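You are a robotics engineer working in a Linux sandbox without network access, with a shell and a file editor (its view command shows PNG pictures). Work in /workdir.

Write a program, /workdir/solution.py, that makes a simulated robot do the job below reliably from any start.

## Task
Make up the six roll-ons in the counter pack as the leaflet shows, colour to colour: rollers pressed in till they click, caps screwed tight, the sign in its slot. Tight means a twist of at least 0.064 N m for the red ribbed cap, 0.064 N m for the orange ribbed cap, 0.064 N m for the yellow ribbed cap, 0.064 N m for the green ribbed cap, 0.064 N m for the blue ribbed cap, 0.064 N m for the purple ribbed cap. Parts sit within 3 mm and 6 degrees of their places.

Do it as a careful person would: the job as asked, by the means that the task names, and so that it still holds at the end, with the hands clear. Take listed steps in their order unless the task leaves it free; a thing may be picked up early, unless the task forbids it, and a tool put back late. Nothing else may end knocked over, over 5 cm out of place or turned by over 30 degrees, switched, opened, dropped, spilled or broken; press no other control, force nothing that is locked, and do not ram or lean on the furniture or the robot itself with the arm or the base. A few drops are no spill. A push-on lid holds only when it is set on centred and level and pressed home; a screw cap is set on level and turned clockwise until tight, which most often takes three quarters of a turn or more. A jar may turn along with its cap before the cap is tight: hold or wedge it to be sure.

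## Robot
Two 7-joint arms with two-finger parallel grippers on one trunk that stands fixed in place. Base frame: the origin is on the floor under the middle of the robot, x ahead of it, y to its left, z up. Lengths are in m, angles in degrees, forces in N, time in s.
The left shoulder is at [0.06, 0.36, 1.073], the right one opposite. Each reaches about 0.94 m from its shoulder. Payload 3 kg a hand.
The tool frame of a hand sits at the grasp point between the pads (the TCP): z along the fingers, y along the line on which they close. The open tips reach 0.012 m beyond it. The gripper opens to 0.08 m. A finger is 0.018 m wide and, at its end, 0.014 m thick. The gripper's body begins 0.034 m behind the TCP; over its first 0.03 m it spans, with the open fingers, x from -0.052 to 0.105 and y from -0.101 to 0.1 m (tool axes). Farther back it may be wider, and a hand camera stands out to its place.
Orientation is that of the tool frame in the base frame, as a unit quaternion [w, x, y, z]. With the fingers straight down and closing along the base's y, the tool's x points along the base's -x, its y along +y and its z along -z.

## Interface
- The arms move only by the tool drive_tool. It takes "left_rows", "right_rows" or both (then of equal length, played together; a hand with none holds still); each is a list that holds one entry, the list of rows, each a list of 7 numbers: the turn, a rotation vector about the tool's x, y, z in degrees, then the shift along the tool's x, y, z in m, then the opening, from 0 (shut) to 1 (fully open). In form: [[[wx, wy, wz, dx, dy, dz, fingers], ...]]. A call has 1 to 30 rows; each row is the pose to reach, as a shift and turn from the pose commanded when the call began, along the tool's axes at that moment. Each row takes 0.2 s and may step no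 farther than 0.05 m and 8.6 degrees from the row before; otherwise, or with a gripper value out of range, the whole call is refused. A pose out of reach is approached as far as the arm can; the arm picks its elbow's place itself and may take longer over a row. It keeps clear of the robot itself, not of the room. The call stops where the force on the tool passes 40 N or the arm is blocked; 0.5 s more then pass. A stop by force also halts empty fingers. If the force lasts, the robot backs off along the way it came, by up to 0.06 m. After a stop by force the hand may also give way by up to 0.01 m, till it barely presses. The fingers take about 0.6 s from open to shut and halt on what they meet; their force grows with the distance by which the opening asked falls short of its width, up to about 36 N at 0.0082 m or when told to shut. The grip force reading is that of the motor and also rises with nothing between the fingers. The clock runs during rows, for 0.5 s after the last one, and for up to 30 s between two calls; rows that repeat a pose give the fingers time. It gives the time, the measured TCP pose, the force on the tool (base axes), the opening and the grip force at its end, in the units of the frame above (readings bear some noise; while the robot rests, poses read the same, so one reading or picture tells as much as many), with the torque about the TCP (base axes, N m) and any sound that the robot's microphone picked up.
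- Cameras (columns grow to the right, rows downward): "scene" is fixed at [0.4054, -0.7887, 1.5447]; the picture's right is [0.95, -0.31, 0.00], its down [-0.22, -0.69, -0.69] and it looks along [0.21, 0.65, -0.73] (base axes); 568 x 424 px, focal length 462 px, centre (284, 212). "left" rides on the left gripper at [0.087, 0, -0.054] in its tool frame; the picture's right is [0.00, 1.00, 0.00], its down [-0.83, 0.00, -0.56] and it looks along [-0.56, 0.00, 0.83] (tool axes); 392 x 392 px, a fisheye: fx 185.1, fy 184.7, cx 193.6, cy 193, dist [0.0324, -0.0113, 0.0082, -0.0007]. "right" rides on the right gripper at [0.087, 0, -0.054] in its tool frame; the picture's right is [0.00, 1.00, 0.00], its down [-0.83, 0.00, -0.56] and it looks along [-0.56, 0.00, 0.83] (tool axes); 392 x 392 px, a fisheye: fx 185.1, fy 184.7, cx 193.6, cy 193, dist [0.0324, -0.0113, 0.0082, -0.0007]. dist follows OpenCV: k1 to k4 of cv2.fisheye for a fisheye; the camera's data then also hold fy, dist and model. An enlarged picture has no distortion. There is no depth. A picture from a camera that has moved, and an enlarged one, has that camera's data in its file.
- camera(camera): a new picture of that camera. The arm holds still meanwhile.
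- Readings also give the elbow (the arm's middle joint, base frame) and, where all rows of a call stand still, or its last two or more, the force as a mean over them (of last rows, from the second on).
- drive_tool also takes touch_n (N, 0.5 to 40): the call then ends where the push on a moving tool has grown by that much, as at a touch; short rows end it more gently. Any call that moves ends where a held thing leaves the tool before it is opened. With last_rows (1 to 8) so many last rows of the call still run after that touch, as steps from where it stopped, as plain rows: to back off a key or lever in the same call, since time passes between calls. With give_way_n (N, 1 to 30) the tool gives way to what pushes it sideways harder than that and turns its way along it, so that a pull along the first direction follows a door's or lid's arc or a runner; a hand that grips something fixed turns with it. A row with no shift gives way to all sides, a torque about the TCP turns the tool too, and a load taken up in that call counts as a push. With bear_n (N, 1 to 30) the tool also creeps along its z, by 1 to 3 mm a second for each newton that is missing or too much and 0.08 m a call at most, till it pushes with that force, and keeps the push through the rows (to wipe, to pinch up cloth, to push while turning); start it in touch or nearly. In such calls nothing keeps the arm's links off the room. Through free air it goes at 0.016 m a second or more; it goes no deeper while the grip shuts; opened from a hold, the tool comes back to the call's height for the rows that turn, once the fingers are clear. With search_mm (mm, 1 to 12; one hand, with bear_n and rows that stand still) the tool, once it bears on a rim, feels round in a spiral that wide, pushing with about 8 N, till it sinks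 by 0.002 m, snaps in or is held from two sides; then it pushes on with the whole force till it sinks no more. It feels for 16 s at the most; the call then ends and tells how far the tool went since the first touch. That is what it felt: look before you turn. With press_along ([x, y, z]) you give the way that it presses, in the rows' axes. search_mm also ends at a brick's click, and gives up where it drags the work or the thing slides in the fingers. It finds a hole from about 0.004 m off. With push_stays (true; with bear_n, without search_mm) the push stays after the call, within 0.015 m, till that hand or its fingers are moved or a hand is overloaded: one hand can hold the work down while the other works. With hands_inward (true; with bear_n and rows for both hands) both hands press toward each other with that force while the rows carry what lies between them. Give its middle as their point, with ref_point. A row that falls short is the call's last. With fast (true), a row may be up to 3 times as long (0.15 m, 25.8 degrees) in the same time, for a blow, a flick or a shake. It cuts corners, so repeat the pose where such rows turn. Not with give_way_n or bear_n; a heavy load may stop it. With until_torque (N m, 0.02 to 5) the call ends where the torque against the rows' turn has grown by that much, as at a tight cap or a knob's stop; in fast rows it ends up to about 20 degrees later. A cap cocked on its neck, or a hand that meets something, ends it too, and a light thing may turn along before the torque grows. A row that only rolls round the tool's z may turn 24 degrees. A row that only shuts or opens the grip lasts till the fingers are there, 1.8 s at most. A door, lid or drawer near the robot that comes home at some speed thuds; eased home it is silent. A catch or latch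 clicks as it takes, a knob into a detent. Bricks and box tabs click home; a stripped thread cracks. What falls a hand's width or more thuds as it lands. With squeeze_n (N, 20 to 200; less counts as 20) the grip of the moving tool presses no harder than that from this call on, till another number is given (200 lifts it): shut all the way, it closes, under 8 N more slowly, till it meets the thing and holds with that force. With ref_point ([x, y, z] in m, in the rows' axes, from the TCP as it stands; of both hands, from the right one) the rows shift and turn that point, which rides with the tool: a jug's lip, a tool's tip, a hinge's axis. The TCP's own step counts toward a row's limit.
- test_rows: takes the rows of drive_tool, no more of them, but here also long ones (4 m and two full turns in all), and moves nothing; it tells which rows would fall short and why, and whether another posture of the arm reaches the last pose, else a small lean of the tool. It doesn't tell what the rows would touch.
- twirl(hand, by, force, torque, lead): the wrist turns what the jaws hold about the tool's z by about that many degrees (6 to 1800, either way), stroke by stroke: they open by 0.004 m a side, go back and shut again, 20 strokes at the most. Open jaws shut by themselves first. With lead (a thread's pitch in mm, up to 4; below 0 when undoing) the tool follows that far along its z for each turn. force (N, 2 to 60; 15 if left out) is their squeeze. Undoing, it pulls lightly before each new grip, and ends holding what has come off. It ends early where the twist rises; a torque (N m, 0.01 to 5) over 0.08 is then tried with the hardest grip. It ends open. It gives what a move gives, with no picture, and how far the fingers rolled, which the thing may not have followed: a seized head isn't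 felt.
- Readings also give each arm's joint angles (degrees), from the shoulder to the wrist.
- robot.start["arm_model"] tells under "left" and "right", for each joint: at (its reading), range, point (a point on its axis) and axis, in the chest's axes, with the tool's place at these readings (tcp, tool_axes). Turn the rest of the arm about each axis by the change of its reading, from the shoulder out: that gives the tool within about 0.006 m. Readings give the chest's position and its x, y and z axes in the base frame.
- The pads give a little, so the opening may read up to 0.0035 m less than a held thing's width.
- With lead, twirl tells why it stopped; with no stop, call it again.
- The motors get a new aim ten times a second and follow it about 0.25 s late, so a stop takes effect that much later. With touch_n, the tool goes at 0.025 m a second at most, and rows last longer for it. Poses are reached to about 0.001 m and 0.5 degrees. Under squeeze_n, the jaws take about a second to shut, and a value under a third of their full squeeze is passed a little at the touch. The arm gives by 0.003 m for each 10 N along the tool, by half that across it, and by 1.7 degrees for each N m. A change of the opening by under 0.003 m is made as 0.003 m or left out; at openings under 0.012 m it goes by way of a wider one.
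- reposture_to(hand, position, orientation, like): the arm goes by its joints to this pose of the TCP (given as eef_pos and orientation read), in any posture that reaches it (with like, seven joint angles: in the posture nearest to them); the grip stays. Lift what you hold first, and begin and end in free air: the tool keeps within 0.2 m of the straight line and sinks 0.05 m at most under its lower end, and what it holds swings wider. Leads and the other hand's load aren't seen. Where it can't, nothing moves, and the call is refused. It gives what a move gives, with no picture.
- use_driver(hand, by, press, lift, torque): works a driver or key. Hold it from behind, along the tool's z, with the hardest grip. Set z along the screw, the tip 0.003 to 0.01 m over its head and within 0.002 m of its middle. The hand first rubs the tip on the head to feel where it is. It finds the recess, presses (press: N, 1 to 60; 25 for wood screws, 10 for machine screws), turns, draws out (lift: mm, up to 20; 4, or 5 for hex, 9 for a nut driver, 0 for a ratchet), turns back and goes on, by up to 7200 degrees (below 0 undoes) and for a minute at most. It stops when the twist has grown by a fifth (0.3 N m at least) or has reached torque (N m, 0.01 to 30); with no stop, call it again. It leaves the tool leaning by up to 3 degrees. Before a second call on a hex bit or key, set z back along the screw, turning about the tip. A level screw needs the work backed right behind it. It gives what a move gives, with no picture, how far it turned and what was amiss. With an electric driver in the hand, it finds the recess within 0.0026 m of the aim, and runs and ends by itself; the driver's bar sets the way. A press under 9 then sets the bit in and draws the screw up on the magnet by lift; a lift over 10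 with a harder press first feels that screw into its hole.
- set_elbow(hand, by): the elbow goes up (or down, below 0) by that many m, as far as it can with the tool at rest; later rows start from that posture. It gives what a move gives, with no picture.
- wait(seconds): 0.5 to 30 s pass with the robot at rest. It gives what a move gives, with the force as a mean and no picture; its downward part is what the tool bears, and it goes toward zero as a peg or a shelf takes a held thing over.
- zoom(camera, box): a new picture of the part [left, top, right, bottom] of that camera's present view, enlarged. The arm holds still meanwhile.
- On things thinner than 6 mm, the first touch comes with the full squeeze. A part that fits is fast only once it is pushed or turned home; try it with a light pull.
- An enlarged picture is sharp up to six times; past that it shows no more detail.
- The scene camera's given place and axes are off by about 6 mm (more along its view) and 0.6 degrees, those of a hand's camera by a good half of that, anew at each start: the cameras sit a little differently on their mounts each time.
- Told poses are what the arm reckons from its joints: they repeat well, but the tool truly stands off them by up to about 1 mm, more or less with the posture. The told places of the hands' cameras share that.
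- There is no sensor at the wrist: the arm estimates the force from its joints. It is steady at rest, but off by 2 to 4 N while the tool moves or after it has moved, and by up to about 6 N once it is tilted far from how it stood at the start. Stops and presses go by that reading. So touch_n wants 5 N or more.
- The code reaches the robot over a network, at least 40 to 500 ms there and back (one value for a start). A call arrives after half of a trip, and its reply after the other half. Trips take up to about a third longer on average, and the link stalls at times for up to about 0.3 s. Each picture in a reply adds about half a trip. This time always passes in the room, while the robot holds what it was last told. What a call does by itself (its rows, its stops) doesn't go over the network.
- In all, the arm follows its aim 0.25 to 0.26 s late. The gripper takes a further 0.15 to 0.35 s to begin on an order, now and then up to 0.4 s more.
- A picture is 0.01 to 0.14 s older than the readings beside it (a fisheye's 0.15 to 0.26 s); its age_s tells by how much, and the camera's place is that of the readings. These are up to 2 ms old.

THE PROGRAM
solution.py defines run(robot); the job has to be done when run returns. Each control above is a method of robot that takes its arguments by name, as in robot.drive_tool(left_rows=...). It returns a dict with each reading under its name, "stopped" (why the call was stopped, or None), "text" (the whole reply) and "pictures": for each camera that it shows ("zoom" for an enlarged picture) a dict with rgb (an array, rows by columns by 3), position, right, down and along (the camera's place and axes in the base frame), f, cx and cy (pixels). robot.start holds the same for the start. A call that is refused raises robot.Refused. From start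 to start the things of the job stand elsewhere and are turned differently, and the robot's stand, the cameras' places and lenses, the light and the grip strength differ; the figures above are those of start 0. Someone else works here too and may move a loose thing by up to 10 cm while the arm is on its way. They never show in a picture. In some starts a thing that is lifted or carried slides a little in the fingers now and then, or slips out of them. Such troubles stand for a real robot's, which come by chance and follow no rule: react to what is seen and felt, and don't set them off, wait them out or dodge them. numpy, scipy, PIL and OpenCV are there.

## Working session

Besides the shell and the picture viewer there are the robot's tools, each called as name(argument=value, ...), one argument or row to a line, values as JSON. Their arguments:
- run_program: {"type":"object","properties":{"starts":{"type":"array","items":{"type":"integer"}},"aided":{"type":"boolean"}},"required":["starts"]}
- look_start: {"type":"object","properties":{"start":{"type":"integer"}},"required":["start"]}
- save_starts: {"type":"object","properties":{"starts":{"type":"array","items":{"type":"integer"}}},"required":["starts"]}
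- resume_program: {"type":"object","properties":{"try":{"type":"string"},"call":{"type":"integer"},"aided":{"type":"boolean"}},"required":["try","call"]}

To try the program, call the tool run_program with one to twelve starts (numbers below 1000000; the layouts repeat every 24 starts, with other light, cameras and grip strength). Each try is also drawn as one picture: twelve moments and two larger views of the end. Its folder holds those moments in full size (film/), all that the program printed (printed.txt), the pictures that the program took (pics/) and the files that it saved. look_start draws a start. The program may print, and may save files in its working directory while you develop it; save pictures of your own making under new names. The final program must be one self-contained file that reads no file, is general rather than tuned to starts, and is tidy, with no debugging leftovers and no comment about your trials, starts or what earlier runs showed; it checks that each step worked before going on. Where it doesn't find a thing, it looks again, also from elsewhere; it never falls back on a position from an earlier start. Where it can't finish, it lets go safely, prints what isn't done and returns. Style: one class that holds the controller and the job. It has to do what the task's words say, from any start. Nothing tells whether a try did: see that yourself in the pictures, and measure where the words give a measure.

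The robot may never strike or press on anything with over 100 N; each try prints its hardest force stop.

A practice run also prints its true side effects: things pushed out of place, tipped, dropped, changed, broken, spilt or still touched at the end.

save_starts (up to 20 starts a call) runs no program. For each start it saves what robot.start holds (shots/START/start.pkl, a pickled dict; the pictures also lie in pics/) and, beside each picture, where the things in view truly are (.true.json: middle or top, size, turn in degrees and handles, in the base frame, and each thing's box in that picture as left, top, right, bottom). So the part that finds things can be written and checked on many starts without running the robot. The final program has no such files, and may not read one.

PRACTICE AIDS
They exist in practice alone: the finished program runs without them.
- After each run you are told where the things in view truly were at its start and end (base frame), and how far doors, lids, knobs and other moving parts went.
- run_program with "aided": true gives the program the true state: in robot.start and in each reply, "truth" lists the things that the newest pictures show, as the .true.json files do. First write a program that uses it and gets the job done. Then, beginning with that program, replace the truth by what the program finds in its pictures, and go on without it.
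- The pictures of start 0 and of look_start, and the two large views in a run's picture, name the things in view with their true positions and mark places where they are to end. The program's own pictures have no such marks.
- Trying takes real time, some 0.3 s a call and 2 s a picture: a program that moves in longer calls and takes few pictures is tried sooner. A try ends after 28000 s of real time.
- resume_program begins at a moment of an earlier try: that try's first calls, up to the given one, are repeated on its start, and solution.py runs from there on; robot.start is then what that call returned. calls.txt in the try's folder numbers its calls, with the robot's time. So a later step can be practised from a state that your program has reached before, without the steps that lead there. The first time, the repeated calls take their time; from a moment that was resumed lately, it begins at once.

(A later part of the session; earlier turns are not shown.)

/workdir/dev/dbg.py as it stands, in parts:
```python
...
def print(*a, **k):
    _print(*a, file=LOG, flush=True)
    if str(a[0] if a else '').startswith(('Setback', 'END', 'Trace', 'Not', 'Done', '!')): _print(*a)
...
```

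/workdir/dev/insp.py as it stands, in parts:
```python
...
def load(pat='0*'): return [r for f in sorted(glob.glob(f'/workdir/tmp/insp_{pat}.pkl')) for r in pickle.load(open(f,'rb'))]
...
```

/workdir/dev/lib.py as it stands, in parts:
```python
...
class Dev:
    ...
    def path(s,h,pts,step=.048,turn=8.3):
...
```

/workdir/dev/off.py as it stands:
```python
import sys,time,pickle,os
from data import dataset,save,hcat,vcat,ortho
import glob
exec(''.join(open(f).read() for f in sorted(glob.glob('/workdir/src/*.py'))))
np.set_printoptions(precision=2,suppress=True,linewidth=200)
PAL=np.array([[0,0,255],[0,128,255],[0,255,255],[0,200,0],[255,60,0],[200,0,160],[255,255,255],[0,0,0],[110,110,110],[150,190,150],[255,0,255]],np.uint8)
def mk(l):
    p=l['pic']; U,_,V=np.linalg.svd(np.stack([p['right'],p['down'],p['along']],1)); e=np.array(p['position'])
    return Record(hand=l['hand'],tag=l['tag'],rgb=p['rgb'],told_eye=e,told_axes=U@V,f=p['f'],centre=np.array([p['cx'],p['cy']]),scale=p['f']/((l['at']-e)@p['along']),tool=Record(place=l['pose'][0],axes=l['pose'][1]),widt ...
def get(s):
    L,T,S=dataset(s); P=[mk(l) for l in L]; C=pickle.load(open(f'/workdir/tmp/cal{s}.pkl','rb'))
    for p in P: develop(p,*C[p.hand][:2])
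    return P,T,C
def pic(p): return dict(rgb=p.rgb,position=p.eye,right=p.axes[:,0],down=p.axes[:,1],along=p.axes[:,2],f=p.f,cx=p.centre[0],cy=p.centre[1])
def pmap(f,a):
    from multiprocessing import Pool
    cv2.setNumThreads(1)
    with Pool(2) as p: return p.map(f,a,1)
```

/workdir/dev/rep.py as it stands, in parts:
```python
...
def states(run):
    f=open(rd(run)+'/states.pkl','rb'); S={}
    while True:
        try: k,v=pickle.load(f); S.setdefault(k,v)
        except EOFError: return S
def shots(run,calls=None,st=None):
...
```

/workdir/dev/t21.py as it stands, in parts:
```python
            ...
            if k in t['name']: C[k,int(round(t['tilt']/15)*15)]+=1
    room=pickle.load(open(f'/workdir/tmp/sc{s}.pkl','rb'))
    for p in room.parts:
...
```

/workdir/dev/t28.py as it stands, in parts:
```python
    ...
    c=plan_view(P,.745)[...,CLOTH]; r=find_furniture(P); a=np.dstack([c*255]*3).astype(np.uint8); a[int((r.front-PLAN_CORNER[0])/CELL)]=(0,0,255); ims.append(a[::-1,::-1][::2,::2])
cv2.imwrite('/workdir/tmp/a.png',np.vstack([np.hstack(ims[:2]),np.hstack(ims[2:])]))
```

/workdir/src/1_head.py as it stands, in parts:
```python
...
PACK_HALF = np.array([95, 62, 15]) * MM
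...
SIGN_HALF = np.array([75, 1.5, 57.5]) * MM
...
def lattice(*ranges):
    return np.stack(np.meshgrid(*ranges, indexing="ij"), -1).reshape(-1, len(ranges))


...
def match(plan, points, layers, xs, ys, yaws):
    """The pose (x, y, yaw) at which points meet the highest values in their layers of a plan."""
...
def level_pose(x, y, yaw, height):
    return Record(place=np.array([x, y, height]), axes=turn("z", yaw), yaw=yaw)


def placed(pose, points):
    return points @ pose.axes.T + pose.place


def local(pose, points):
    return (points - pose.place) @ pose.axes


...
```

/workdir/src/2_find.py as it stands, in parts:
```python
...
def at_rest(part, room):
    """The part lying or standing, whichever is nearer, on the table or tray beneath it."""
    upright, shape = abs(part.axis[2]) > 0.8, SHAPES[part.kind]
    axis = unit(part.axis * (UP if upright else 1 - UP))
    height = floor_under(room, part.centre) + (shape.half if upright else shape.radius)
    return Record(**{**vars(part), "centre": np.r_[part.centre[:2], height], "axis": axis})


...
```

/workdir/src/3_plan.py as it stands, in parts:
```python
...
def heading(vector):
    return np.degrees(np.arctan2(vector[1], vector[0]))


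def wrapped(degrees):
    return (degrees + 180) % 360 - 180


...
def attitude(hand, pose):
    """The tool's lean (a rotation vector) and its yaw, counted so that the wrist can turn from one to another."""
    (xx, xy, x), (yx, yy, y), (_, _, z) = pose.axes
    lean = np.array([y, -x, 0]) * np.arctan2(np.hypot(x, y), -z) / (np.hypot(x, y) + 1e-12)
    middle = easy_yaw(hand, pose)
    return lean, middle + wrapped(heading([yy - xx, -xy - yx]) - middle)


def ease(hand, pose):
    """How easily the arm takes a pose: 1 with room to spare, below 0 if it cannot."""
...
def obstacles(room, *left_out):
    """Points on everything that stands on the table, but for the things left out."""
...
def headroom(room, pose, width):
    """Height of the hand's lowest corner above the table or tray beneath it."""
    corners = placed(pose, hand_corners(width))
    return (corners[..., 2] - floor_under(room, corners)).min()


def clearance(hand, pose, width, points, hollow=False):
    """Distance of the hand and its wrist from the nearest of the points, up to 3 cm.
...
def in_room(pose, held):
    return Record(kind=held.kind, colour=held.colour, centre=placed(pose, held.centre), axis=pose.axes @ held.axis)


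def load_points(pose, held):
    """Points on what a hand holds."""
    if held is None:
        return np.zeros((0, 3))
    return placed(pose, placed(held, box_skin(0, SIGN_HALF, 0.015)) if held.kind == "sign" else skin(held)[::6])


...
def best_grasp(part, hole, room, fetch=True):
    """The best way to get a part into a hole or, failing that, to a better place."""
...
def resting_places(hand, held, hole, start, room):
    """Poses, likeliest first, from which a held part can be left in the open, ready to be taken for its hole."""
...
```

```bash
cd /workdir && cat dev/rep.py | head -40; cat > dev/t60.py <<'P'
import sys,glob,pickle; sys.path.insert(0,'/workdir/dev')
import numpy as np
np.set_printoptions(precision=1,suppress=True,linewidth=200)
exec(''.join(open(f).read() for f in sorted(glob.glob('/workdir/src/*.py'))))
def loadall(p):
    f=open(p,'rb'); out=[]
    while True:
        try: out.append(pickle.load(f))
        except EOFError: return out
for d in sorted(glob.glob('/workdir/runs/04[346]_*')):
    S=loadall(d+'/states.pkl')
    S=[(n,s) for n,s in S if s['held']['left'] is not None and s['held']['left'].kind=='sign']
    if not S: continue
    n,s=S[0]; h=s['held']['left']; tray=s['room'].trays['left']
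    sh=[x for x in loadall(d+'/shots.pkl') if x[0]<n][-1]
    T=[t for t in sh[4] if 'sign' in t['name']]
    c=placed(h.home,h.place); ax=h.home.axes@h.axes
    foot=c-ax[:,2]*SIGN_HALF[2]
    lean=np.degrees(np.arcsin(tray.axes[:,0]@ax[:,2]))
    L=[l for l in open(d+'/log.txt') if 'HELD sign' in l][0].split('HELD sign')[1].strip()
    print(d[-11:],'lean %.1f'%lean,'true tilt',T and T[0]['tilt'],'err',T and (T[0]['centre']-c)@tray.axes*1e3,'foot',local(tray,foot)*1e3,'dyaw %.1f'%wrapped(2*(heading(ax[:,0])-tray.yaw-90)/2 if 1 else 0), 'edge %.0f'%((tray.place[0]-s['room'].front)*1e3),L)
P
python3 dev/t60.py
```

```text
"""offline replay helpers: state(run,call), shots(run,ids)"""
from off import *
import json
def rd(run): return (glob.glob(f'/workdir/runs/{run}') or glob.glob(f'/workdir/runs/{run}*'))[0]
def states(run):
    f=open(rd(run)+'/states.pkl','rb'); S={}
    while True:
        try: k,v=pickle.load(f); S.setdefault(k,v)
        except EOFError: return S
def shots(run,calls=None,st=None):
    f=open(rd(run)+'/shots.pkl','rb'); L=[]; files=sorted(glob.glob(rd(run)+'/pics/*zoom.png'),key=lambda f:int(f.split('/')[-1].split('_')[0]))
    while True:
        try: L.append(pickle.load(f))
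        except EOFError: break
    out=[]
    for (n,d,m,w,T),fn in zip(L,files[-len(L):]):
        if calls is None or n in calls:
            p=Record(**d); p.rgb=cv2.imread(fn)[:,:,::-1].copy(); p.n=n; p.truth=T
            develop(p,*((m,w) if st is None else (st['mount'][p.hand],st['white'][p.hand]))); out.append(p)
    return out
def show(P,parts=(),size=300,labels=True,cols=4):
    ims=[]
    for p in P:
        a=p.rgb[:,:,::-1].copy()
        for q in parts:
            for u in project(p,outline(q,p.eye) if hasattr(q,'kind') else q)[0]: cv2.circle(a,tuple(map(int,u)),1,(255,0,255),-1)
        cv2.putText(a,str(p.n),(2,14),0,.5,(255,255,0)); ims.append(a)
        if labels: ims.append(PAL[p.labels])
    from sheet import sheet; sheet(ims,cols=min(cols,len(ims)),size=size)
/043_start0 lean -6.0 true tilt 5 err [-0.2  0.4 -1.1] foot [ 90.9  -0.4 748.9] dyaw -179.8 edge 203 [ 0.5 -0.4  0.4] tilt 0
/043_start1 lean 2.6 true tilt 5 err [ 0.8  0.7 -0.5] foot [ 95.5   0.3 748.1] dyaw -179.9 edge 100 [-1.6 -0.  -1. ] tilt 0
043_start13 lean -6.2 true tilt 5 err [ 0.6 -0.1 -0.5] foot [ 98.6   1.1 748.3] dyaw 180.0 edge 120 [-0.6  0.1 -0. ] tilt 0
043_start14 lean -5.8 true tilt 5 err [-0.6 -0.4 -0.5] foot [ 95.4   0.7 748.3] dyaw 179.8 edge 128 [ 0.5 -0.   1.5] tilt 0
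/043_start3 lean -6.0 true tilt 5 err [ 0.  -0.1 -0.5] foot [ 98.   -1.5 748.3] dyaw 179.5 edge 97 [-0.2 -0.   1. ] tilt 0
/043_start8 lean 4.3 true tilt 5 err [ 0.4 -0.3 -0.4] foot [ 18.4  -2.3 748.1] dyaw 178.2 edge 161 [ 0.7 -0.6  1. ] tilt 1
044_start10 lean 0.2 true tilt 0 err [-0.9  0.5 -0.5] foot [ 95.7   0.5 748. ] dyaw 179.5 edge 100 [ 0.7  0.8 -0.2] tilt 0
044_start16 lean 1.6 true tilt 3 err [-0.5 -0.2 -0.5] foot [ 97.9  -1.5 748. ] dyaw -180.0 edge 190 [-0.  -0.6  0.6] tilt 0
044_start18 lean 4.8 true tilt 5 err [-1.4  0.2 -0.4] foot [ 95.6  -0.2 748.1] dyaw 179.8 edge 98 [-0.8  0.8  0.5] tilt 1
044_start19 lean 2.1 true tilt 3 err [ 0.6  0.3 -0.5] foot [ 95.8  -1.2 748. ] dyaw 179.7 edge 218 [-1.   0.6  0. ] tilt 0
/044_start2 lean 1.9 true tilt 3 err [-0.1 -0.3 -0.5] foot [ 98.   -2.1 748. ] dyaw 179.3 edge 178 [-1.1 -0.1  0.5] tilt 0
044_start20 lean 2.9 true tilt 3 err [-1.1 -1.1 -0.5] foot [ 95.5   1.1 748. ] dyaw -179.9 edge 169 [ 0.  -0.8  0.7] tilt 0
044_start21 lean 2.5 true tilt 3 err [-0.5  1.1 -0.5] foot [ 95.7  -0.1 748. ] dyaw 179.6 edge 189 [1.6 0.3 0.5] tilt 0
044_start22 lean 4.0 true tilt 5 err [ 0.2 -0.6 -0.5] foot [ 94.8  -0.8 748.1] dyaw 179.8 edge 99 [-1.4  0.   0.3] tilt 1
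044_start23 lean 1.4 true tilt 3 err [ 0.1  1.1 -0.5] foot [ 97.5   1.9 748. ] dyaw 179.8 edge 190 [0.3 0.4 0.2] tilt 0
/044_start4 lean 2.4 true tilt 3 err [-0.4  0.1 -0.5] foot [ 96.4  -1.  748.1] dyaw -179.9 edge 203 [ 0.3 -0.2  0.6] tilt 1
/044_start7 lean 2.2 true tilt 3 err [-0.6  0.3 -0.5] foot [ 96.1  -0.4 748. ] dyaw -179.9 edge 169 [0.6 0.5 0. ] tilt 1
046_start24 lean 2.7 true tilt 3 err [-0.4  0.1 -0.5] foot [ 96.4   0.9 748. ] dyaw -178.7 edge 203 [ 0.4 -0.4  0. ] tilt 0
046_start28 lean 2.3 true tilt 3 err [ 0.1 -0.4 -0.5] foot [ 96.6  -0.5 748.1] dyaw 180.0 edge 202 [-0.3  0.3  0.3] tilt 1
046_start29 lean 3.9 true tilt 5 err [ 0.3  0.1 -0.5] foot [ 95.2   0.2 748.1] dyaw -179.7 edge 125 [-0.1  0.1  0.6] tilt 0
046_start30 lean 3.8 true tilt 5 err [-0.5 -0.5 -0.5] foot [ 95.1   0.1 748.2] dyaw -180.0 edge 109 [-0.3  0.1  0.6] tilt 0
046_start33 lean 3.8 true tilt 5 err [ 0.1  0.1 -0.5] foot [ 96.4   0.2 748.1] dyaw -179.4 edge 99 [-0.3  0.7  0.9] tilt 0
046_start35 lean 6.6 true tilt 5 err [-0.6  0.6 -0.4] foot [ 94.6  -3.9 748.3] dyaw -179.5 edge 87 [-4.   1.1  3.3] tilt 1
046_start36 lean 2.0 true tilt 3 err [-0.2  1.3 -0.5] foot [ 97.2  -0.3 748. ] dyaw 179.9 edge 190 [1.  0.3 0.3] tilt 1
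046_start39 lean 2.2 true tilt 3 err [-0.3 -0.1 -0.5] foot [ 96.2  -0.2 748. ] dyaw -179.5 edge 179 [ 0.4 -0.2  0.3] tilt 0
046_start41 lean 2.1 true tilt 3 err [-0.8 -0.  -0.5] foot [ 97.7  -0.3 748. ] dyaw 179.7 edge 188 [0.2 0.2 1.1] tilt 1
046_start43 lean 2.6 true tilt 3 err [-0.4  0.1 -0.5] foot [ 96.1  -2.3 748.1] dyaw 179.5 edge 218 [ 0.4 -0.8  0.1] tilt 0
046_start45 lean 2.0 true tilt 3 err [-0.8  0.9 -0.5] foot [ 96.4   0.1 748. ] dyaw 179.6 edge 191 [-0.3 -0.4 -0.4] tilt 0
046_start46 lean 4.3 true tilt 5 err [-0.4  0.6 -0.5] foot [ 95.1  -2.  748.2] dyaw 179.6 edge 99 [ 1.5 -0.  -0.1] tilt 1
```

```bash
cd /workdir && for r in 33 36 41 39 24; do echo "== $r"; grep -n -B7 -A4 "passed its limit" runs/046_start$r/log.txt | cut -c1-190 | sed 's/ mount.*//' | head -24; done
```

```text
== 33
509-  grip 23.8 F[-4.1 -2.6 10.4]
510-[1955 t4696 c263 q-1,43] survey
511-  survey pack err [0.4 0.8] 0.4 sign True 
512-*[2017 t4788 c268 q20,23] slide_tray left [92.  0.  0.]
513-[2017 t4788 c268 q20,23] drag  [92.  0.  0.] 0.034
514-  touch [2020] short 0.4 z 764.3 F[ 0.4 -1.2  0.5]
515-  grip 33.9 F[ 2.1 -0.6  0.6]
516:   [2022] stopped in row 6 (left hand): the force on the tool passed its limit at 40 N (the readings are from after the stop); the commanded pose is now the measured one
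517:Setback: the left hand did not get there (stopped in row 6 (left hand): the force on the tool passed its limit at 40 N (the readings are from after the stop); the commanded pose is now t
518-*[2024 t4814 c268 q19,20] free_hands
519-[2028 t4823 c268 q22,20] survey
520-  survey pack err [0.5 0.8] 0.4 sign True 
521-[2088 t4909 c273 q-1,50] survey
== 36
375-  bear [1475] 12  at [593.9 118.1 824. ] F[-1.1 -3.2  1.6] op 20.4
376-  clings [1478] False true y None
377-  grip 20.4 F[-0.7 -3.2 -1.3]
378-  bear [1486] 12  at [594.5 118.7 822.1] F[-0.2 -1.9 -0.6] op 20.4
379-  clings [1489] False true y None
380-  touch [1495] short 6.2 z 840.7 F[-1.1 -2.8 -1.9]
381-  grip 20.4 F[-0.8 -1.5 -2. ]
382:   [1503] stopped in row 11 (left hand): the force on the tool passed its limit at 40 N (the readings are from after the stop); the commanded pose is now the measured one
383-  bear [1503] 30  at [596.2 118.1 819.3] F[-2.7 -2.3  1.5] op 20.1
384-  clings [1506] False true y None
385-  grip 20.4 F[-1.1 -1.7 -0.5]
386-  bear [1513] 28  at [594.4 118.2 819.5] F[-0.3 -1.8 -2. ] op 20.4
== 41
7-[102 t185 c45 q8,12] seek_pack left
8-[107 t193 c46 q13,12] wipe  [-55. -40.   0.]
9-  touch [110] short 6.1 z 782.1 F[ 1.  -1.8  1.9]
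10-  wiped F [ 4.3  2.3 11.6] [684.3 164.2 782.1]
11-[112 t208 c46 q9,12] seek_pack left
12-[117 t216 c47 q14,12] wipe  [-35. -25.   0.]
13-  touch [120] short 6.3 z 782.3 F[-0.6 -0.5  0.4]
14:   [121] stopped in row 10 (left hand): the force on the tool passed its limit at 40 N (the readings are from after the stop); the commanded pose is now the measured one
15-  wiped F [-1.3 -1.6  1.9] [685.  160.1 782.2]
16-[122 t226 c47 q9,12] seek_pack left
17-[127 t234 c48 q14,12] wipe  [-30. -20.   0.]
18-  touch [130] short 6.2 z 782.2 F[ 1.4 -0.8  0.8]
== 39
7-[103 t215 c35 q8,-1] seek_pack left
8-[108 t224 c36 q13,-1] wipe  [-40. -40.   0.]
9-  touch [111] short 6.3 z 782.2 F[-0.7  1.  -0.3]
10-  wiped F [3.7 1.7 8.7] [710.8  92.8 781.9]
11-[113 t237 c36 q9,-1] seek_pack left
12-[118 t247 c37 q15,-1] wipe  [-40. -40.   0.]
13-  touch [121] short 6.2 z 782.2 F[-0.1  0.   0.7]
14:   [122] stopped in row 17 (left hand): the force on the tool passed its limit at 40 N (the readings are from after the stop); the commanded pose is now the measured one
15-  wiped F [-0.3  0.5 -0.3] [691.1  68.  782. ]
16-[123 t259 c37 q10,-1] seek_pack left
17-[128 t268 c38 q16,-1] survey
18-  survey pack err [ 0.1 -0.2] -0.4 sign True b1:81 b4:76 b0:71 c1:87 c4:85 b2:64 c5:83 b3:62 c2:79 c0:75 c3:72 p:69 b5:47 p:67 p:51 p:51 p:46 p:42
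== 24
70-  touch [387] short 6.9 z 822.9 F[0.3 1.8 1.6]
71-*[388 t854 c82 q-12,-1] advance bottle
72-  INSP bottle q0.70 vote 1.00 err [0.1 0.2 0.1] tilt 90 (est 90)
73-[392 t867 c86 q-21,-1] pick left fetch m-1.3 bottle0 [759.9 169.8 755.9] yaw-31 lean0
74-  touch [399] short 0.4 z 759.8 F[0.8 1.5 1.9]
75-  grip 18.5 F[0.6 1.  1.3]
76-[401 t888 c86 q-21,-1] set_down left
77:   [404] stopped in row 7 (left hand): the force on the tool passed its limit at 40 N (the readings are from after the stop); the commanded pose is now the measured one
78:Setback: the left hand did not get there (stopped in row 7 (left hand): the force on the tool passed its limit at 40 N (the readings are from after the stop); the commanded pose is now th
79-*[404 t896 c86 q-39,-1] free_hands
80-[405 t898 c86 q-39,-1] set_down left
81-  touch [408] short 4.0 z 757.9 F[-0.2  1.7  1.4]
82-[415 t916 c87 q-1,-1] survey
```

```bash
cd /workdir && sed -n '398,409p' runs/046_start24/calls.txt; cat > dev/t61.py <<'P'
from rep import *
S=states('046_start24'); s=S[404]; r=s['room']; print({k:v for k,v in s['readings'].items() if k.startswith('left') or k in('stopped',)})
print(s['readings']['text'][:300])
aim=s['aim']['left']; held=s['held']['left']; print(aim.place,attitude('left',aim),held)
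pts=obstacles(r); print('clear',clearance('left',aim,.02,pts),'headroom',headroom(r,aim,.02),'load low',load_points(aim,held)[:,2].min(), 'ease',ease('left',aim))
print(r.front,r.pack.place,{k:(t.place,t.yaw) for k,t in r.trays.items()})
for p in r.parts:
    if p.kind=='bottle': print(p.colour,p.centre,p.axis)
P
cd dev && python3 t61.py
```

```text
398 881.6 s zoom
399 884.8 s drive_tool
400 886.2 s drive_tool
401 887.5 s drive_tool
402 889.9 s drive_tool
403 893.6 s drive_tool
404 895.7 s drive_tool
405 897.5 s drive_tool
406 899.1 s drive_tool
407 901.0 s drive_tool
408 903.0 s drive_tool
409 904.5 s drive_tool
{'stopped': 'stopped in row 7 (left hand): the force on the tool passed its limit at 40 N (the readings are from after the stop); the commanded pose is now the measured one', 'left_eef_pos': [0.7911, 0.4701, 0.8081], 'left_orientation': [0.012, -0.175, 0.984, -0.001], 'left_force': [-1.1, 1.6, 5.3], 'left_moment': [-0.18, -0.05, 0.15], 'left_opening': 0.0187, 'left_grasp_force': 37.7, 'left_joint angles': [18.9, 61.4, -39.3, 75.6, 42.1, 56.1, -8.0], 'left_elbow': [0.368, 0.3101, 1.1679], 'left_mean force': [0.68, 1.09, 1.57], "left joints allow a turn about the tool's z of": [240.0, -130.0]}
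t: 895.7
left_eef_pos: [0.7911, 0.4701, 0.8081]
left_orientation: [0.012, -0.175, 0.984, -0.001]
left_force: [-1.1, 1.6, 5.3]
left_moment: [-0.18, -0.05, 0.15]
left_opening: 0.0187
left_grasp_force: 37.7
left_joint angles: [18.9, 61.4, -39.3, 75.6, 42.1, 56.1, -8.0]
left_elbow: [0.368, 0.3101, 1.167
[0.79 0.47 0.81] (array([ 0.  , -0.02,  0.  ]), np.float64(20.168721690421435)) namespace(kind='bottle', colour=0, centre=array([ 0.02, -0.  ,  0.  ]), axis=array([ 1., -0.,  0.]), grip=0.0185)
clear 0.03 headroom 0.05574570892048858 load low 0.7931608722896102 ease 1
0.512 [ 0.65 -0.04  0.77] {'left': (array([0.71, 0.26, 0.  ]), np.float64(-8.881784197001252e-16)), 'right': (array([ 0.7 , -0.37,  0.  ]), np.float64(-8.881784197001252e-16))}
```

```bash
cd /workdir && ls runs/046_start24/film; cat > dev/t61.py <<'P'
from rep import *
np.set_printoptions(precision=3)
S=states('046_start24'); s=S[404]; r=s['room']; print(r.sides,r.leaflet.place,r.leaflet.yaw)
held=s['held']['left']
import sys
r0=S[388]['room']
start=np.array([.7599,.1698,.79])
for i,pose in enumerate(islice(resting_places('left',held,0,start,r),100)):
    g=best_grasp(at_rest(in_room(pose,held),r),0,r,fetch=False)
    print(i,pose.place,attitude('left',pose),g and g.merit, headroom(r,pose,.03))
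    if g and g.merit>.5: break
P
cd dev && python3 t61.py | tail -8
```

```text
00_0s.png
01_79s.png
02_151s.png
03_332s.png
04_665s.png
05_1019s.png
06_1265s.png
07_1736s.png
08_2378s.png
09_3086s.png
10_3420s.png
11_3904s.png
[-0.702  0.568] [ 0.922 -0.08   0.74 ] -8.881784197001252e-16
0 [0.784 0.46  0.754] (array([ 0., -0.,  0.]), np.float64(7.105427357601002e-15)) 0.1675747161976081 0.0020000000000000018
1 [0.783 0.468 0.754] (array([ 0., -0.,  0.]), np.float64(20.0)) 0.82320622719932 0.0020000000000000018
```

View /workdir/runs/046_start24/film.png

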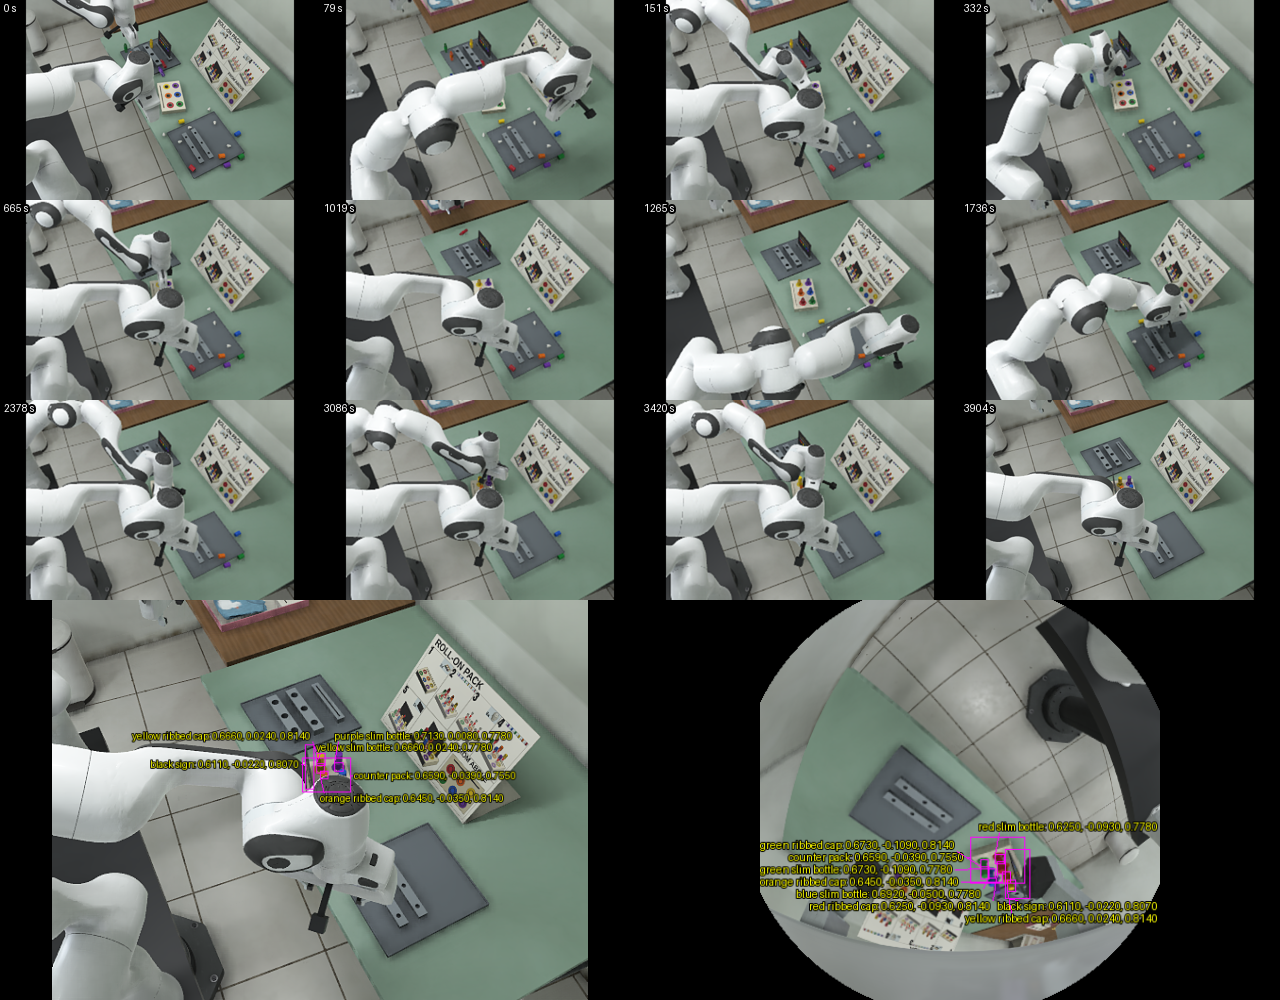

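```bash
cd /workdir && ls shots 2>/dev/null | tr '\n' ' '; cat > dev/t62.py <<'P'
from rep import *
np.set_printoptions(precision=3)
for s in range(24):
    r=pickle.load(open(f'/workdir/tmp/sc{s}.pkl','rb'))
    ys=[p.centre[1] for p in r.parts]
    print(s,'front %.3f'%r.front,'sides',r.sides,'gap of parts %.3f %.3f'%(min(ys)-r.sides[0],r.sides[1]-max(ys)),'trays %.3f %.3f'%(r.trays['right'].place[1]-r.sides[0],r.sides[1]-r.trays['left'].place[1]))
ims=[]
for s in range(24):
    d=(glob.glob(f'/workdir/runs/04[34]_start{s}'))[0]
    ims.append(cv2.imread(sorted(glob.glob(d+'/film/00_*'))[0]))
    cv2.putText(ims[-1],str(s),(5,30),0,1,(0,255,255),2)
h=[cv2.resize(i,(320,239),interpolation=cv2.INTER_AREA) for i in ims]
cv2.imwrite('/workdir/tmp/a.png',np.vstack([np.hstack(h[i:i+5]+[np.zeros_like(h[0])]*(5-len(h[i:i+5]))) for i in range(0,24,5)]))
P
cd dev && python3 t62.py
```

```text
0 1 10 11 12 13 14 15 16 17 18 19 2 20 21 22 23 3 4 5 6 7 8 9 0 front 0.512 sides [-0.704  0.566] gap of parts 0.182 0.197 trays 0.327 0.308
1 front 0.562 sides [-0.508  0.76 ] gap of parts 0.170 0.272 trays 0.333 0.325
2 front 0.510 sides [-0.558  0.718] gap of parts 0.171 0.187 trays 0.332 0.304
3 front 0.562 sides [-0.558  0.714] gap of parts 0.188 0.161 trays 0.333 0.286
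4 front 0.512 sides [-0.554  0.716] gap of parts 0.216 0.163 trays 0.329 0.342
5 front 0.512 sides [-0.506  0.764] gap of parts 0.184 0.222 trays 0.331 0.295
6 front 0.562 sides [-0.606  0.666] gap of parts 0.187 0.238 trays 0.332 0.265
7 front 0.512 sides [-0.558  0.714] gap of parts 0.182 0.274 trays 0.334 0.280
8 front 0.512 sides [-0.506  0.768] gap of parts 0.169 0.206 trays 0.331 0.312
9 front 0.562 sides [-0.506  0.764] gap of parts 0.142 0.216 trays 0.331 0.329
10 front 0.562 sides [-0.604  0.666] gap of parts 0.158 0.223 trays 0.306 0.332
11 front 0.512 sides [-0.458  0.778] gap of parts 0.174 0.177 trays 0.332 0.298
12 front 0.512 sides [-0.506  0.762] gap of parts 0.181 0.212 trays 0.332 0.327
13 front 0.512 sides [-0.656  0.618] gap of parts 0.099 0.190 trays 0.338 0.340
14 front 0.512 sides [-0.506  0.76 ] gap of parts 0.134 0.228 trays 0.331 0.299
15 front 0.562 sides [-0.506  0.764] gap of parts 0.172 0.184 trays 0.331 0.352
16 front 0.512 sides [-0.51   0.764] gap of parts 0.189 0.185 trays 0.336 0.329
17 front 0.512 sides [-0.458  0.778] gap of parts 0.215 0.147 trays 0.356 0.291
18 front 0.562 sides [-0.604  0.666] gap of parts 0.181 0.166 trays 0.330 0.332
19 front 0.512 sides [-0.506  0.762] gap of parts 0.181 0.172 trays 0.331 0.336
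20 front 0.514 sides [-0.652  0.616] gap of parts 0.144 0.182 trays 0.330 0.294
21 front 0.514 sides [-0.604  0.666] gap of parts 0.184 0.184 trays 0.330 0.332
22 front 0.512 sides [-0.508  0.764] gap of parts 0.163 0.188 trays 0.334 0.297
23 front 0.512 sides [-0.556  0.71 ] gap of parts 0.185 0.267 trays 0.331 0.328
```

View /workdir/tmp/a.png

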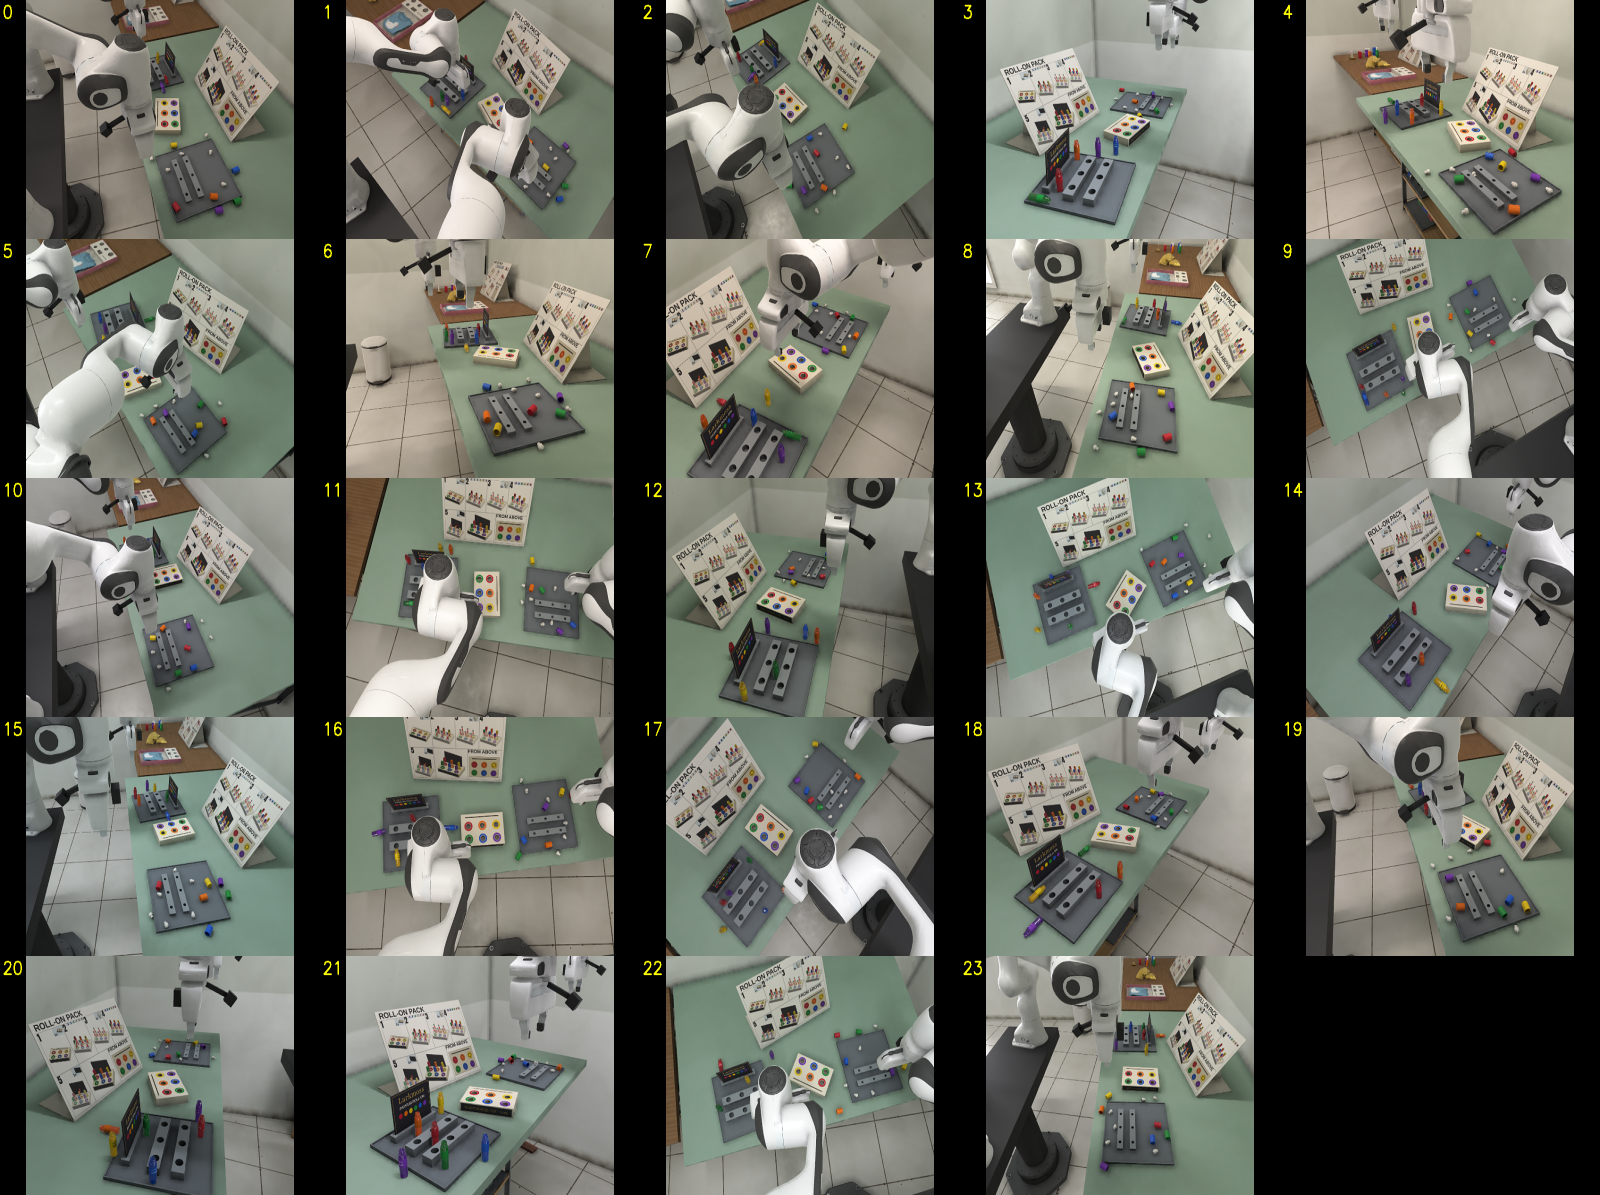

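```bash
cd /workdir && cat > dev/t63.py <<'P'
from rep import *
import re
np.set_printoptions(precision=3)
def loadall(p):
    f=open(p,'rb'); out=[]
    while True:
        try: out.append(pickle.load(f))
        except EOFError: return out
for d in sorted(glob.glob('/workdir/runs/0[34]*_start*')):
    if not os.path.exists(d+'/log.txt') or not os.path.exists(d+'/shots.pkl'): continue
    L=open(d+'/log.txt').read().split('\n'); last=''
    s=int(d.split('start')[1])%24; r=pickle.load(open(f'/workdir/tmp/sc{s}.pkl','rb'))
    for l in L:
        if re.match(r'\*?\[\d+ t',l): last=l
        m=re.match(r'   \[(\d+)\] stopped in row (\d+).*passed its limit',l)
        if m and ('wipe' in last or 'drag' in last):
            n=int(m.group(1)); sh=[x for x in loadall(d+'/shots.pkl') if x[0]>n]
            T=[t for x in sh[:3] for t in x[4] if 'pack' in t['name']]
            print(d[-12:],last.split('] ',1)[1],'row',m.group(2),'front',r.front,'sides',r.sides)
            if T:
                t=T[0]; c=placed(level_pose(*t['centre'][:2],t['yaw'],0),lattice((-1,1),(-1,1),[0])*PACK_HALF)[:,:2]
                print('    pack',t['centre'],t['yaw'],'corners rel',(c-[r.front,r.sides[0]]).round(3).tolist())
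P
cd dev && sed -i '1a import os' t63.py && python3 t63.py; grep -c "wiped" ../runs/046_*/log.txt; grep -h "wiped" ../runs/046_*/log.txt
```

```text
/043_start12 wipe  [-140.  -70.    0.] row 30 front 0.512 sides [-0.506  0.762]
    pack [0.658, 0.078, 0.755] 168.0 corners rel [[0.252, 0.625], [0.226, 0.504], [0.066, 0.664], [0.04, 0.543]]
/043_start17 wipe  [-160. -120.    0.] row 26 front 0.512 sides [-0.458  0.778]
    pack [0.669, 0.141, 0.755] -175.0 corners rel [[0.246, 0.669], [0.257, 0.546], [0.057, 0.652], [0.068, 0.529]]
/044_start21 wipe  [-40. -50.   0.] row 7 front 0.514 sides [-0.604  0.666]
    pack [0.629, 0.086, 0.755] -156.0 corners rel [[0.177, 0.785], [0.227, 0.672], [0.003, 0.708], [0.053, 0.595]]
/046_start33 drag  [92.  0.  0.] 0.034 row 6 front 0.562 sides [-0.506  0.764]
    pack [0.688, 0.055, 0.755] -11.0 corners rel [[0.021, 0.518], [0.045, 0.64], [0.207, 0.482], [0.231, 0.604]]
/046_start39 wipe  [-40. -40.   0.] row 17 front 0.562 sides [-0.506  0.764]
    pack [0.697, 0.061, 0.755] -175.0 corners rel [[0.224, 0.637], [0.235, 0.514], [0.035, 0.62], [0.046, 0.497]]
/046_start41 wipe  [-35. -25.   0.] row 10 front 0.512 sides [-0.458  0.778]
    pack [0.688, 0.15, 0.755] -174.0 corners rel [[0.264, 0.68], [0.277, 0.556], [0.075, 0.66], [0.088, 0.536]]
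../runs/046_start24/log.txt:1
../runs/046_start28/log.txt:3
../runs/046_start29/log.txt:1
../runs/046_start30/log.txt:3
../runs/046_start33/log.txt:4
../runs/046_start35/log.txt:2
../runs/046_start36/log.txt:3
../runs/046_start39/log.txt:3
../runs/046_start41/log.txt:5
../runs/046_start43/log.txt:3
../runs/046_start45/log.txt:1
../runs/046_start46/log.txt:2
  wiped F [ 1.5 -0.3  9.2] [665.1 -39.7 782.3]
  wiped F [ 5.5 -0.2  9.3] [707.4  48.3 781.5]
  wiped F [ 5.3 -1.   9.3] [698.6  34.  781.7]
  wiped F [ 1.5 -0.6 12. ] [643.2  33.1 781.6]
  wiped F [ 3.4  4.3 12.3] [633.   72.1 781.8]
  wiped F [2.4 1.6 7.3] [746.1 109.7 781.8]
  wiped F [2.7 0.4 8.5] [710.   79.6 782. ]
  wiped F [3.1 1.2 8.6] [691.7  48.5 781.7]
  wiped F [4.  1.9 7.9] [754.  125.4 782. ]
  wiped F [ 1.5 -1.4 10.3] [720.3  97.4 781.9]
  wiped F [ 0.7 -0.5  8.8] [697.8  73.1 782. ]
  wiped F [ 0.1  3.1 10.7] [682.5  45.5 782. ]
  wiped F [ 1.   2.1 11.5] [655.2 157.5 782.6]
  wiped F [ 0.4 -1.  11.8] [619.1 107.4 782.6]
  wiped F [3.  0.3 8.5] [726.9 128.9 781.9]
  wiped F [1.3 1.5 9.7] [682.5 110.8 782. ]
  wiped F [ 2.3 -1.1 10.7] [632.8  81.1 782. ]
  wiped F [2.4 4.3 9. ] [747.3 131.8 781.8]
  wiped F [3.7 1.7 8.7] [710.8  92.8 781.9]
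  wiped F [-0.3  0.5 -0.3] [691.1  68.  782. ]
  wiped F [2.5 0.9 9.9] [730.5 199.5 781.9]
  wiped F [ 4.3  2.3 11.6] [684.3 164.2 782.1]
  wiped F [-1.3 -1.6  1.9] [685.  160.1 782.2]
  wiped F [ 1.7 -0.2 10.4] [660.2 140.2 782. ]
  wiped F [ 1.7  1.9 12.3] [623.5 121.4 782.1]
  wiped F [ 4.8 -4.7  8.5] [726.5 146.7 782.3]
  wiped F [ 5.4 -1.5  9.5] [674.4 141.3 782.2]
  wiped F [2.7 1.2 9.4] [656.3 111.2 782.2]
  wiped F [2.4 2.7 8.3] [645.5  35.2 782. ]
  wiped F [3.7 0.7 9.8] [693.3 109.2 782.2]
  wiped F [ 4.7 -1.4  9.4] [646.7 109.2 782.2]
```

```bash
cd /workdir; for p in "33:cap does not go in" "41:no bottle at" "39:no bottle at"; do r=${p%%:*}; echo "== $r"; grep -B16 -A4 "${p#*:}" runs/046_start$r/log.txt | sed -E 's/ mount.*//; s/ c[0-9]+ q\S+\]/]/' | cut -c1-210; done; grep survey runs/046_start41/log.txt runs/046_start39/log.txt | grep err | cut -c1-220
```

```text
== 33
*[1318 t3223] put_in left 1
  sight pack err [0.3 0.1] -0.2 moved [0.5 0.8] -0.3 HELD cap [-2.2  0.3  1.1] tilt 180 (est 0)
  touch [1325] short 26.8 z 853.8 F[ 0.6 -2.1  0.4]
   [1326] the left tool went since the first touch: [-0.0009, 0.0001, 0.0]
  bear [1327] 10 search at [689.   69.3 853.6] F[-0.4 -1.5  2.3] op 20.0
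  touch [1328] short 26.8 z 853.8 F[-0.6 -0.7  1.3]
  sight pack err [0.3 0.3] -0.2 moved [-0.  -0.2] -0.0 HELD cap [-1.3  0.1  0.9] tilt 179 (est 0)
  touch [1335] short 26.6 z 853.6 F[ 0.  -1.4  1.8]
   [1336] the left tool went since the first touch: [0.0006, 0.001, 0.0]
  bear [1337] 10 search at [691.1  69.4 853.6] F[ 0.  -0.7  2. ] op 20.0
  touch [1338] short 26.6 z 853.6 F[ 0.8 -1.9  0.2]
  sight pack err [0.4 0.3] -0.2 moved [-0.1 -0.1] 0.0 HELD cap [-2.1  0.6  1.4] tilt 179 (est 0)
  touch [1345] short 26.7 z 853.7 F[-0.7 -0.5  1.2]
   [1346] the left tool went since the first touch: [-0.0008, 0.0002, 0.0]
  bear [1347] 10 search at [688.3  69.1 853.7] F[-1.4 -1.1  2.5] op 20.0
  touch [1348] short 26.7 z 853.7 F[-1.2 -0.6  0.7]
Setback: the cap does not go in.
*[1348 t3334] free_hands
[1349 t3336] set_down left
  touch [1353] short 1.7 z 770.4 F[-1.6 -1.7  3.1]
  clings [1356] False true y 0.1
== 41
  touch [368] short 6.4 z 822.4 F[-1.7 -0.8  0.2]
*[369 t714] advance bottle
  INSP bottle q0.79 vote 1.00 err [-0.7 -0.3  0. ] tilt 0 (est 0)
[373 t723] pick left direct m1.0 bottle3 [766.7 374.3 778. ] yaw59 lean0
  touch [380] short 0.2 z 792.2 F[-1.3  0.  -0.3]
  grip 19.2 F[-1.3  0.1 -0.3]
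*[382 t738] put_in left 3
  sight pack err [-0.3 -0.4] 0.4 moved [0.2 0.1] -0.1 HELD bottle [-0.1 -0.4 -0.3] tilt 0 (est 0)
  touch [386] short 7.8 z 791.8 F[-1.2 -1.   1.7]
*[389 t752] secure bottle 3
  sight pack err [-0.  -0.4] 0.3 moved [-0.3 -0.1] 0.0
  touch [397] short 6.3 z 822.3 F[-0.4 -0.4 -1.1]
*[398 t768] advance bottle
*[398 t768] secure bottle 0
  sight pack err [-0.6 -0.9] 0.3 moved [0.6 0.5] 0.0
  touch [405] short 0.4 z 815.9 F[ 0.1 -0.3  0.9]
Setback: there is no bottle at the red hole.
*[405 t782] free_hands
[410 t793] survey
  survey pack err [-0.2 -0.8] 0.3 sign True b0:76 c1:82 c3:76 c2:76 c4:70 c5:70 c0:68 p:59 p:55 p:49 p:46 p:44 p:42
*[469 t852] advance bottle
== 39
  sight pack err [ 0.3 -0.6] -0.4 moved [0.5 0.1] 0.0 HELD bottle [ 0.6  0.4 -0.3] tilt 1 (est 0)
  touch [274] short 7.9 z 791.9 F[-1.5 -0.8 -1.1]
*[277 t586] secure bottle 1
  sight pack err [ 0.4 -0.4] -0.4 moved [-0.1 -0.2] -0.0
  touch [285] short 6.3 z 822.3 F[-0.1 -0.8 -0.5]
*[286 t604] advance bottle
  INSP bottle q0.64 vote 1.00 err [0.8 0.4 0. ] tilt 0 (est 0)
[291 t618] pick left direct m1.0 bottle5 [701.2 579.6 772. ] yaw26 lean0
  touch [298] short 0.6 z 785.8 F[ 1.4 -0.1  0.1]
  grip 19.2 F[1.5 0.3 0.3]
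*[300 t636] put_in left 5
  sight pack err [ 0.2 -0.6] -0.5 moved [0.2 0.2] 0.1 HELD bottle [-0.4  0.3  1.3] tilt 1 (est 0)
  touch [306] short 9.4 z 793.4 F[ 0.3 -1.9  1.5]
*[309 t657] secure bottle 5
  sight pack err [-0.   0.5] -0.2 moved [-1.8  0.9] -0.3
  touch [317] short 0.9 z 816.6 F[0.5 1.2 0.7]
Setback: there is no bottle at the purple hole.
*[317 t674] free_hands
[321 t683] survey
  survey pack err [ 0.2 -0.6] -0.1 sign True b4:70 c1:87 c4:87 b2:64 b3:64 c5:80 c2:78 c0:72 p:69 p:68 c3:65 b5:33 p:52 p:47 p:45 p:44
*[381 t754] advance bottle
runs/046_start41/log.txt:  survey pack err [-0.3 -0.3] -0.3 sign True b4:85 b1:82 b2:78 b5:72 b3:71 b0:65 c1:77 c2:58 p:55 p:51 c3:51 c5:49 c4:48 p:47 c0:47 p:37 p:34 mount [-1.4 -1.5 -0.5  0.1  0.2  0.1] [-1.5 -7.1  6.3
runs/046_start41/log.txt:  survey pack err [-0.9  0.4] 0.4 sign True b1:84 b4:83 b2:78 b5:67 c1:84 b3:62 c3:79 c2:76 c5:74 c0:71 c4:71 p:62 p:58 p:53 p:49 p:45 p:44 mount [-1.4 -1.7 -0.8  0.1  0.2  0.1] [-0.5 -0.3  1.5  
runs/046_start41/log.txt:  survey pack err [-0.2 -0.8] 0.3 sign True b0:76 c1:82 c3:76 c2:76 c4:70 c5:70 c0:68 p:59 p:55 p:49 p:46 p:44 p:42 mount [-1.4 -1.7 -0.8  0.1  0.2  0.1] [-0.5 -0.3  1.5  0.1  0.3 -0.8]
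runs/046_start41/log.txt:  survey pack err [-0.6  0.2] 0.2 sign True c1:80 c2:79 c3:74 c5:74 c4:74 c0:72 p:65 mount [-1.4 -1.7 -0.8  0.1  0.2  0.1] [-0.5 -0.3  1.5  0.1  0.3 -0.8]
runs/046_start41/log.txt:  survey pack err [-0.5 -0.2] -0.1 sign True  mount [-1.4 -1.7 -0.8  0.1  0.2  0.1] [-0.5 -0.3  1.5  0.1  0.3 -0.8]
runs/046_start41/log.txt:  survey pack err [-0.6 -0.2] -0.0 sign True  mount [-1.4 -1.7 -0.8  0.1  0.2  0.1] [-0.5 -0.3  1.5  0.1  0.3 -0.8]
runs/046_start39/log.txt:  survey pack err [-0.  -0.4] -0.4 sign True b1:83 b4:72 c1:90 b0:69 c4:87 b3:62 b2:61 c5:79 c2:78 c0:75 c3:74 p:73 b5:46 p:64 p:52 p:50 p:45 p:42 mount [0.8 2.  1.6 0.1 0.2 0. ] [ 1.2 -3.5  5.1 
runs/046_start39/log.txt:  survey pack err [ 0.1 -0.2] -0.4 sign True b1:81 b4:76 b0:71 c1:87 c4:85 b2:64 c5:83 b3:62 c2:79 c0:75 c3:72 p:69 b5:47 p:67 p:51 p:51 p:46 p:42 mount [0.8 2.1 1.4 0.1 0.2 0.1] [ 1.  -3.4  5.2 
runs/046_start39/log.txt:  survey pack err [ 0.2 -0.6] -0.1 sign True b4:70 c1:87 c4:87 b2:64 b3:64 c5:80 c2:78 c0:72 p:69 p:68 c3:65 b5:33 p:52 p:47 p:45 p:44 mount [0.8 2.1 1.4 0.1 0.2 0.1] [ 1.  -3.4  5.2 -0.7  0.6  0
runs/046_start39/log.txt:  survey pack err [ 0.2 -0.5] -0.1 sign True b4:76 b2:75 c1:87 c4:86 b3:62 c5:80 c2:79 c0:72 b5:52 c3:69 p:67 p:65 p:50 p:46 p:46 p:43 mount [0.8 2.1 1.4 0.1 0.2 0.1] [ 1.  -3.4  5.2 -0.7  0.6  0
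runs/046_start39/log.txt:  survey pack err [0.4 0.1] 0.4 sign True c5:81 c3:68 mount [0.8 2.1 1.4 0.1 0.2 0.1] [ 1.  -3.4  5.2 -0.7  0.6  0.1]
runs/046_start39/log.txt:  survey pack err [ 0.1 -0.3] 0.2 sign True  mount [0.8 2.1 1.4 0.1 0.2 0.1] [ 1.  -3.4  5.2 -0.7  0.6  0.1]
```

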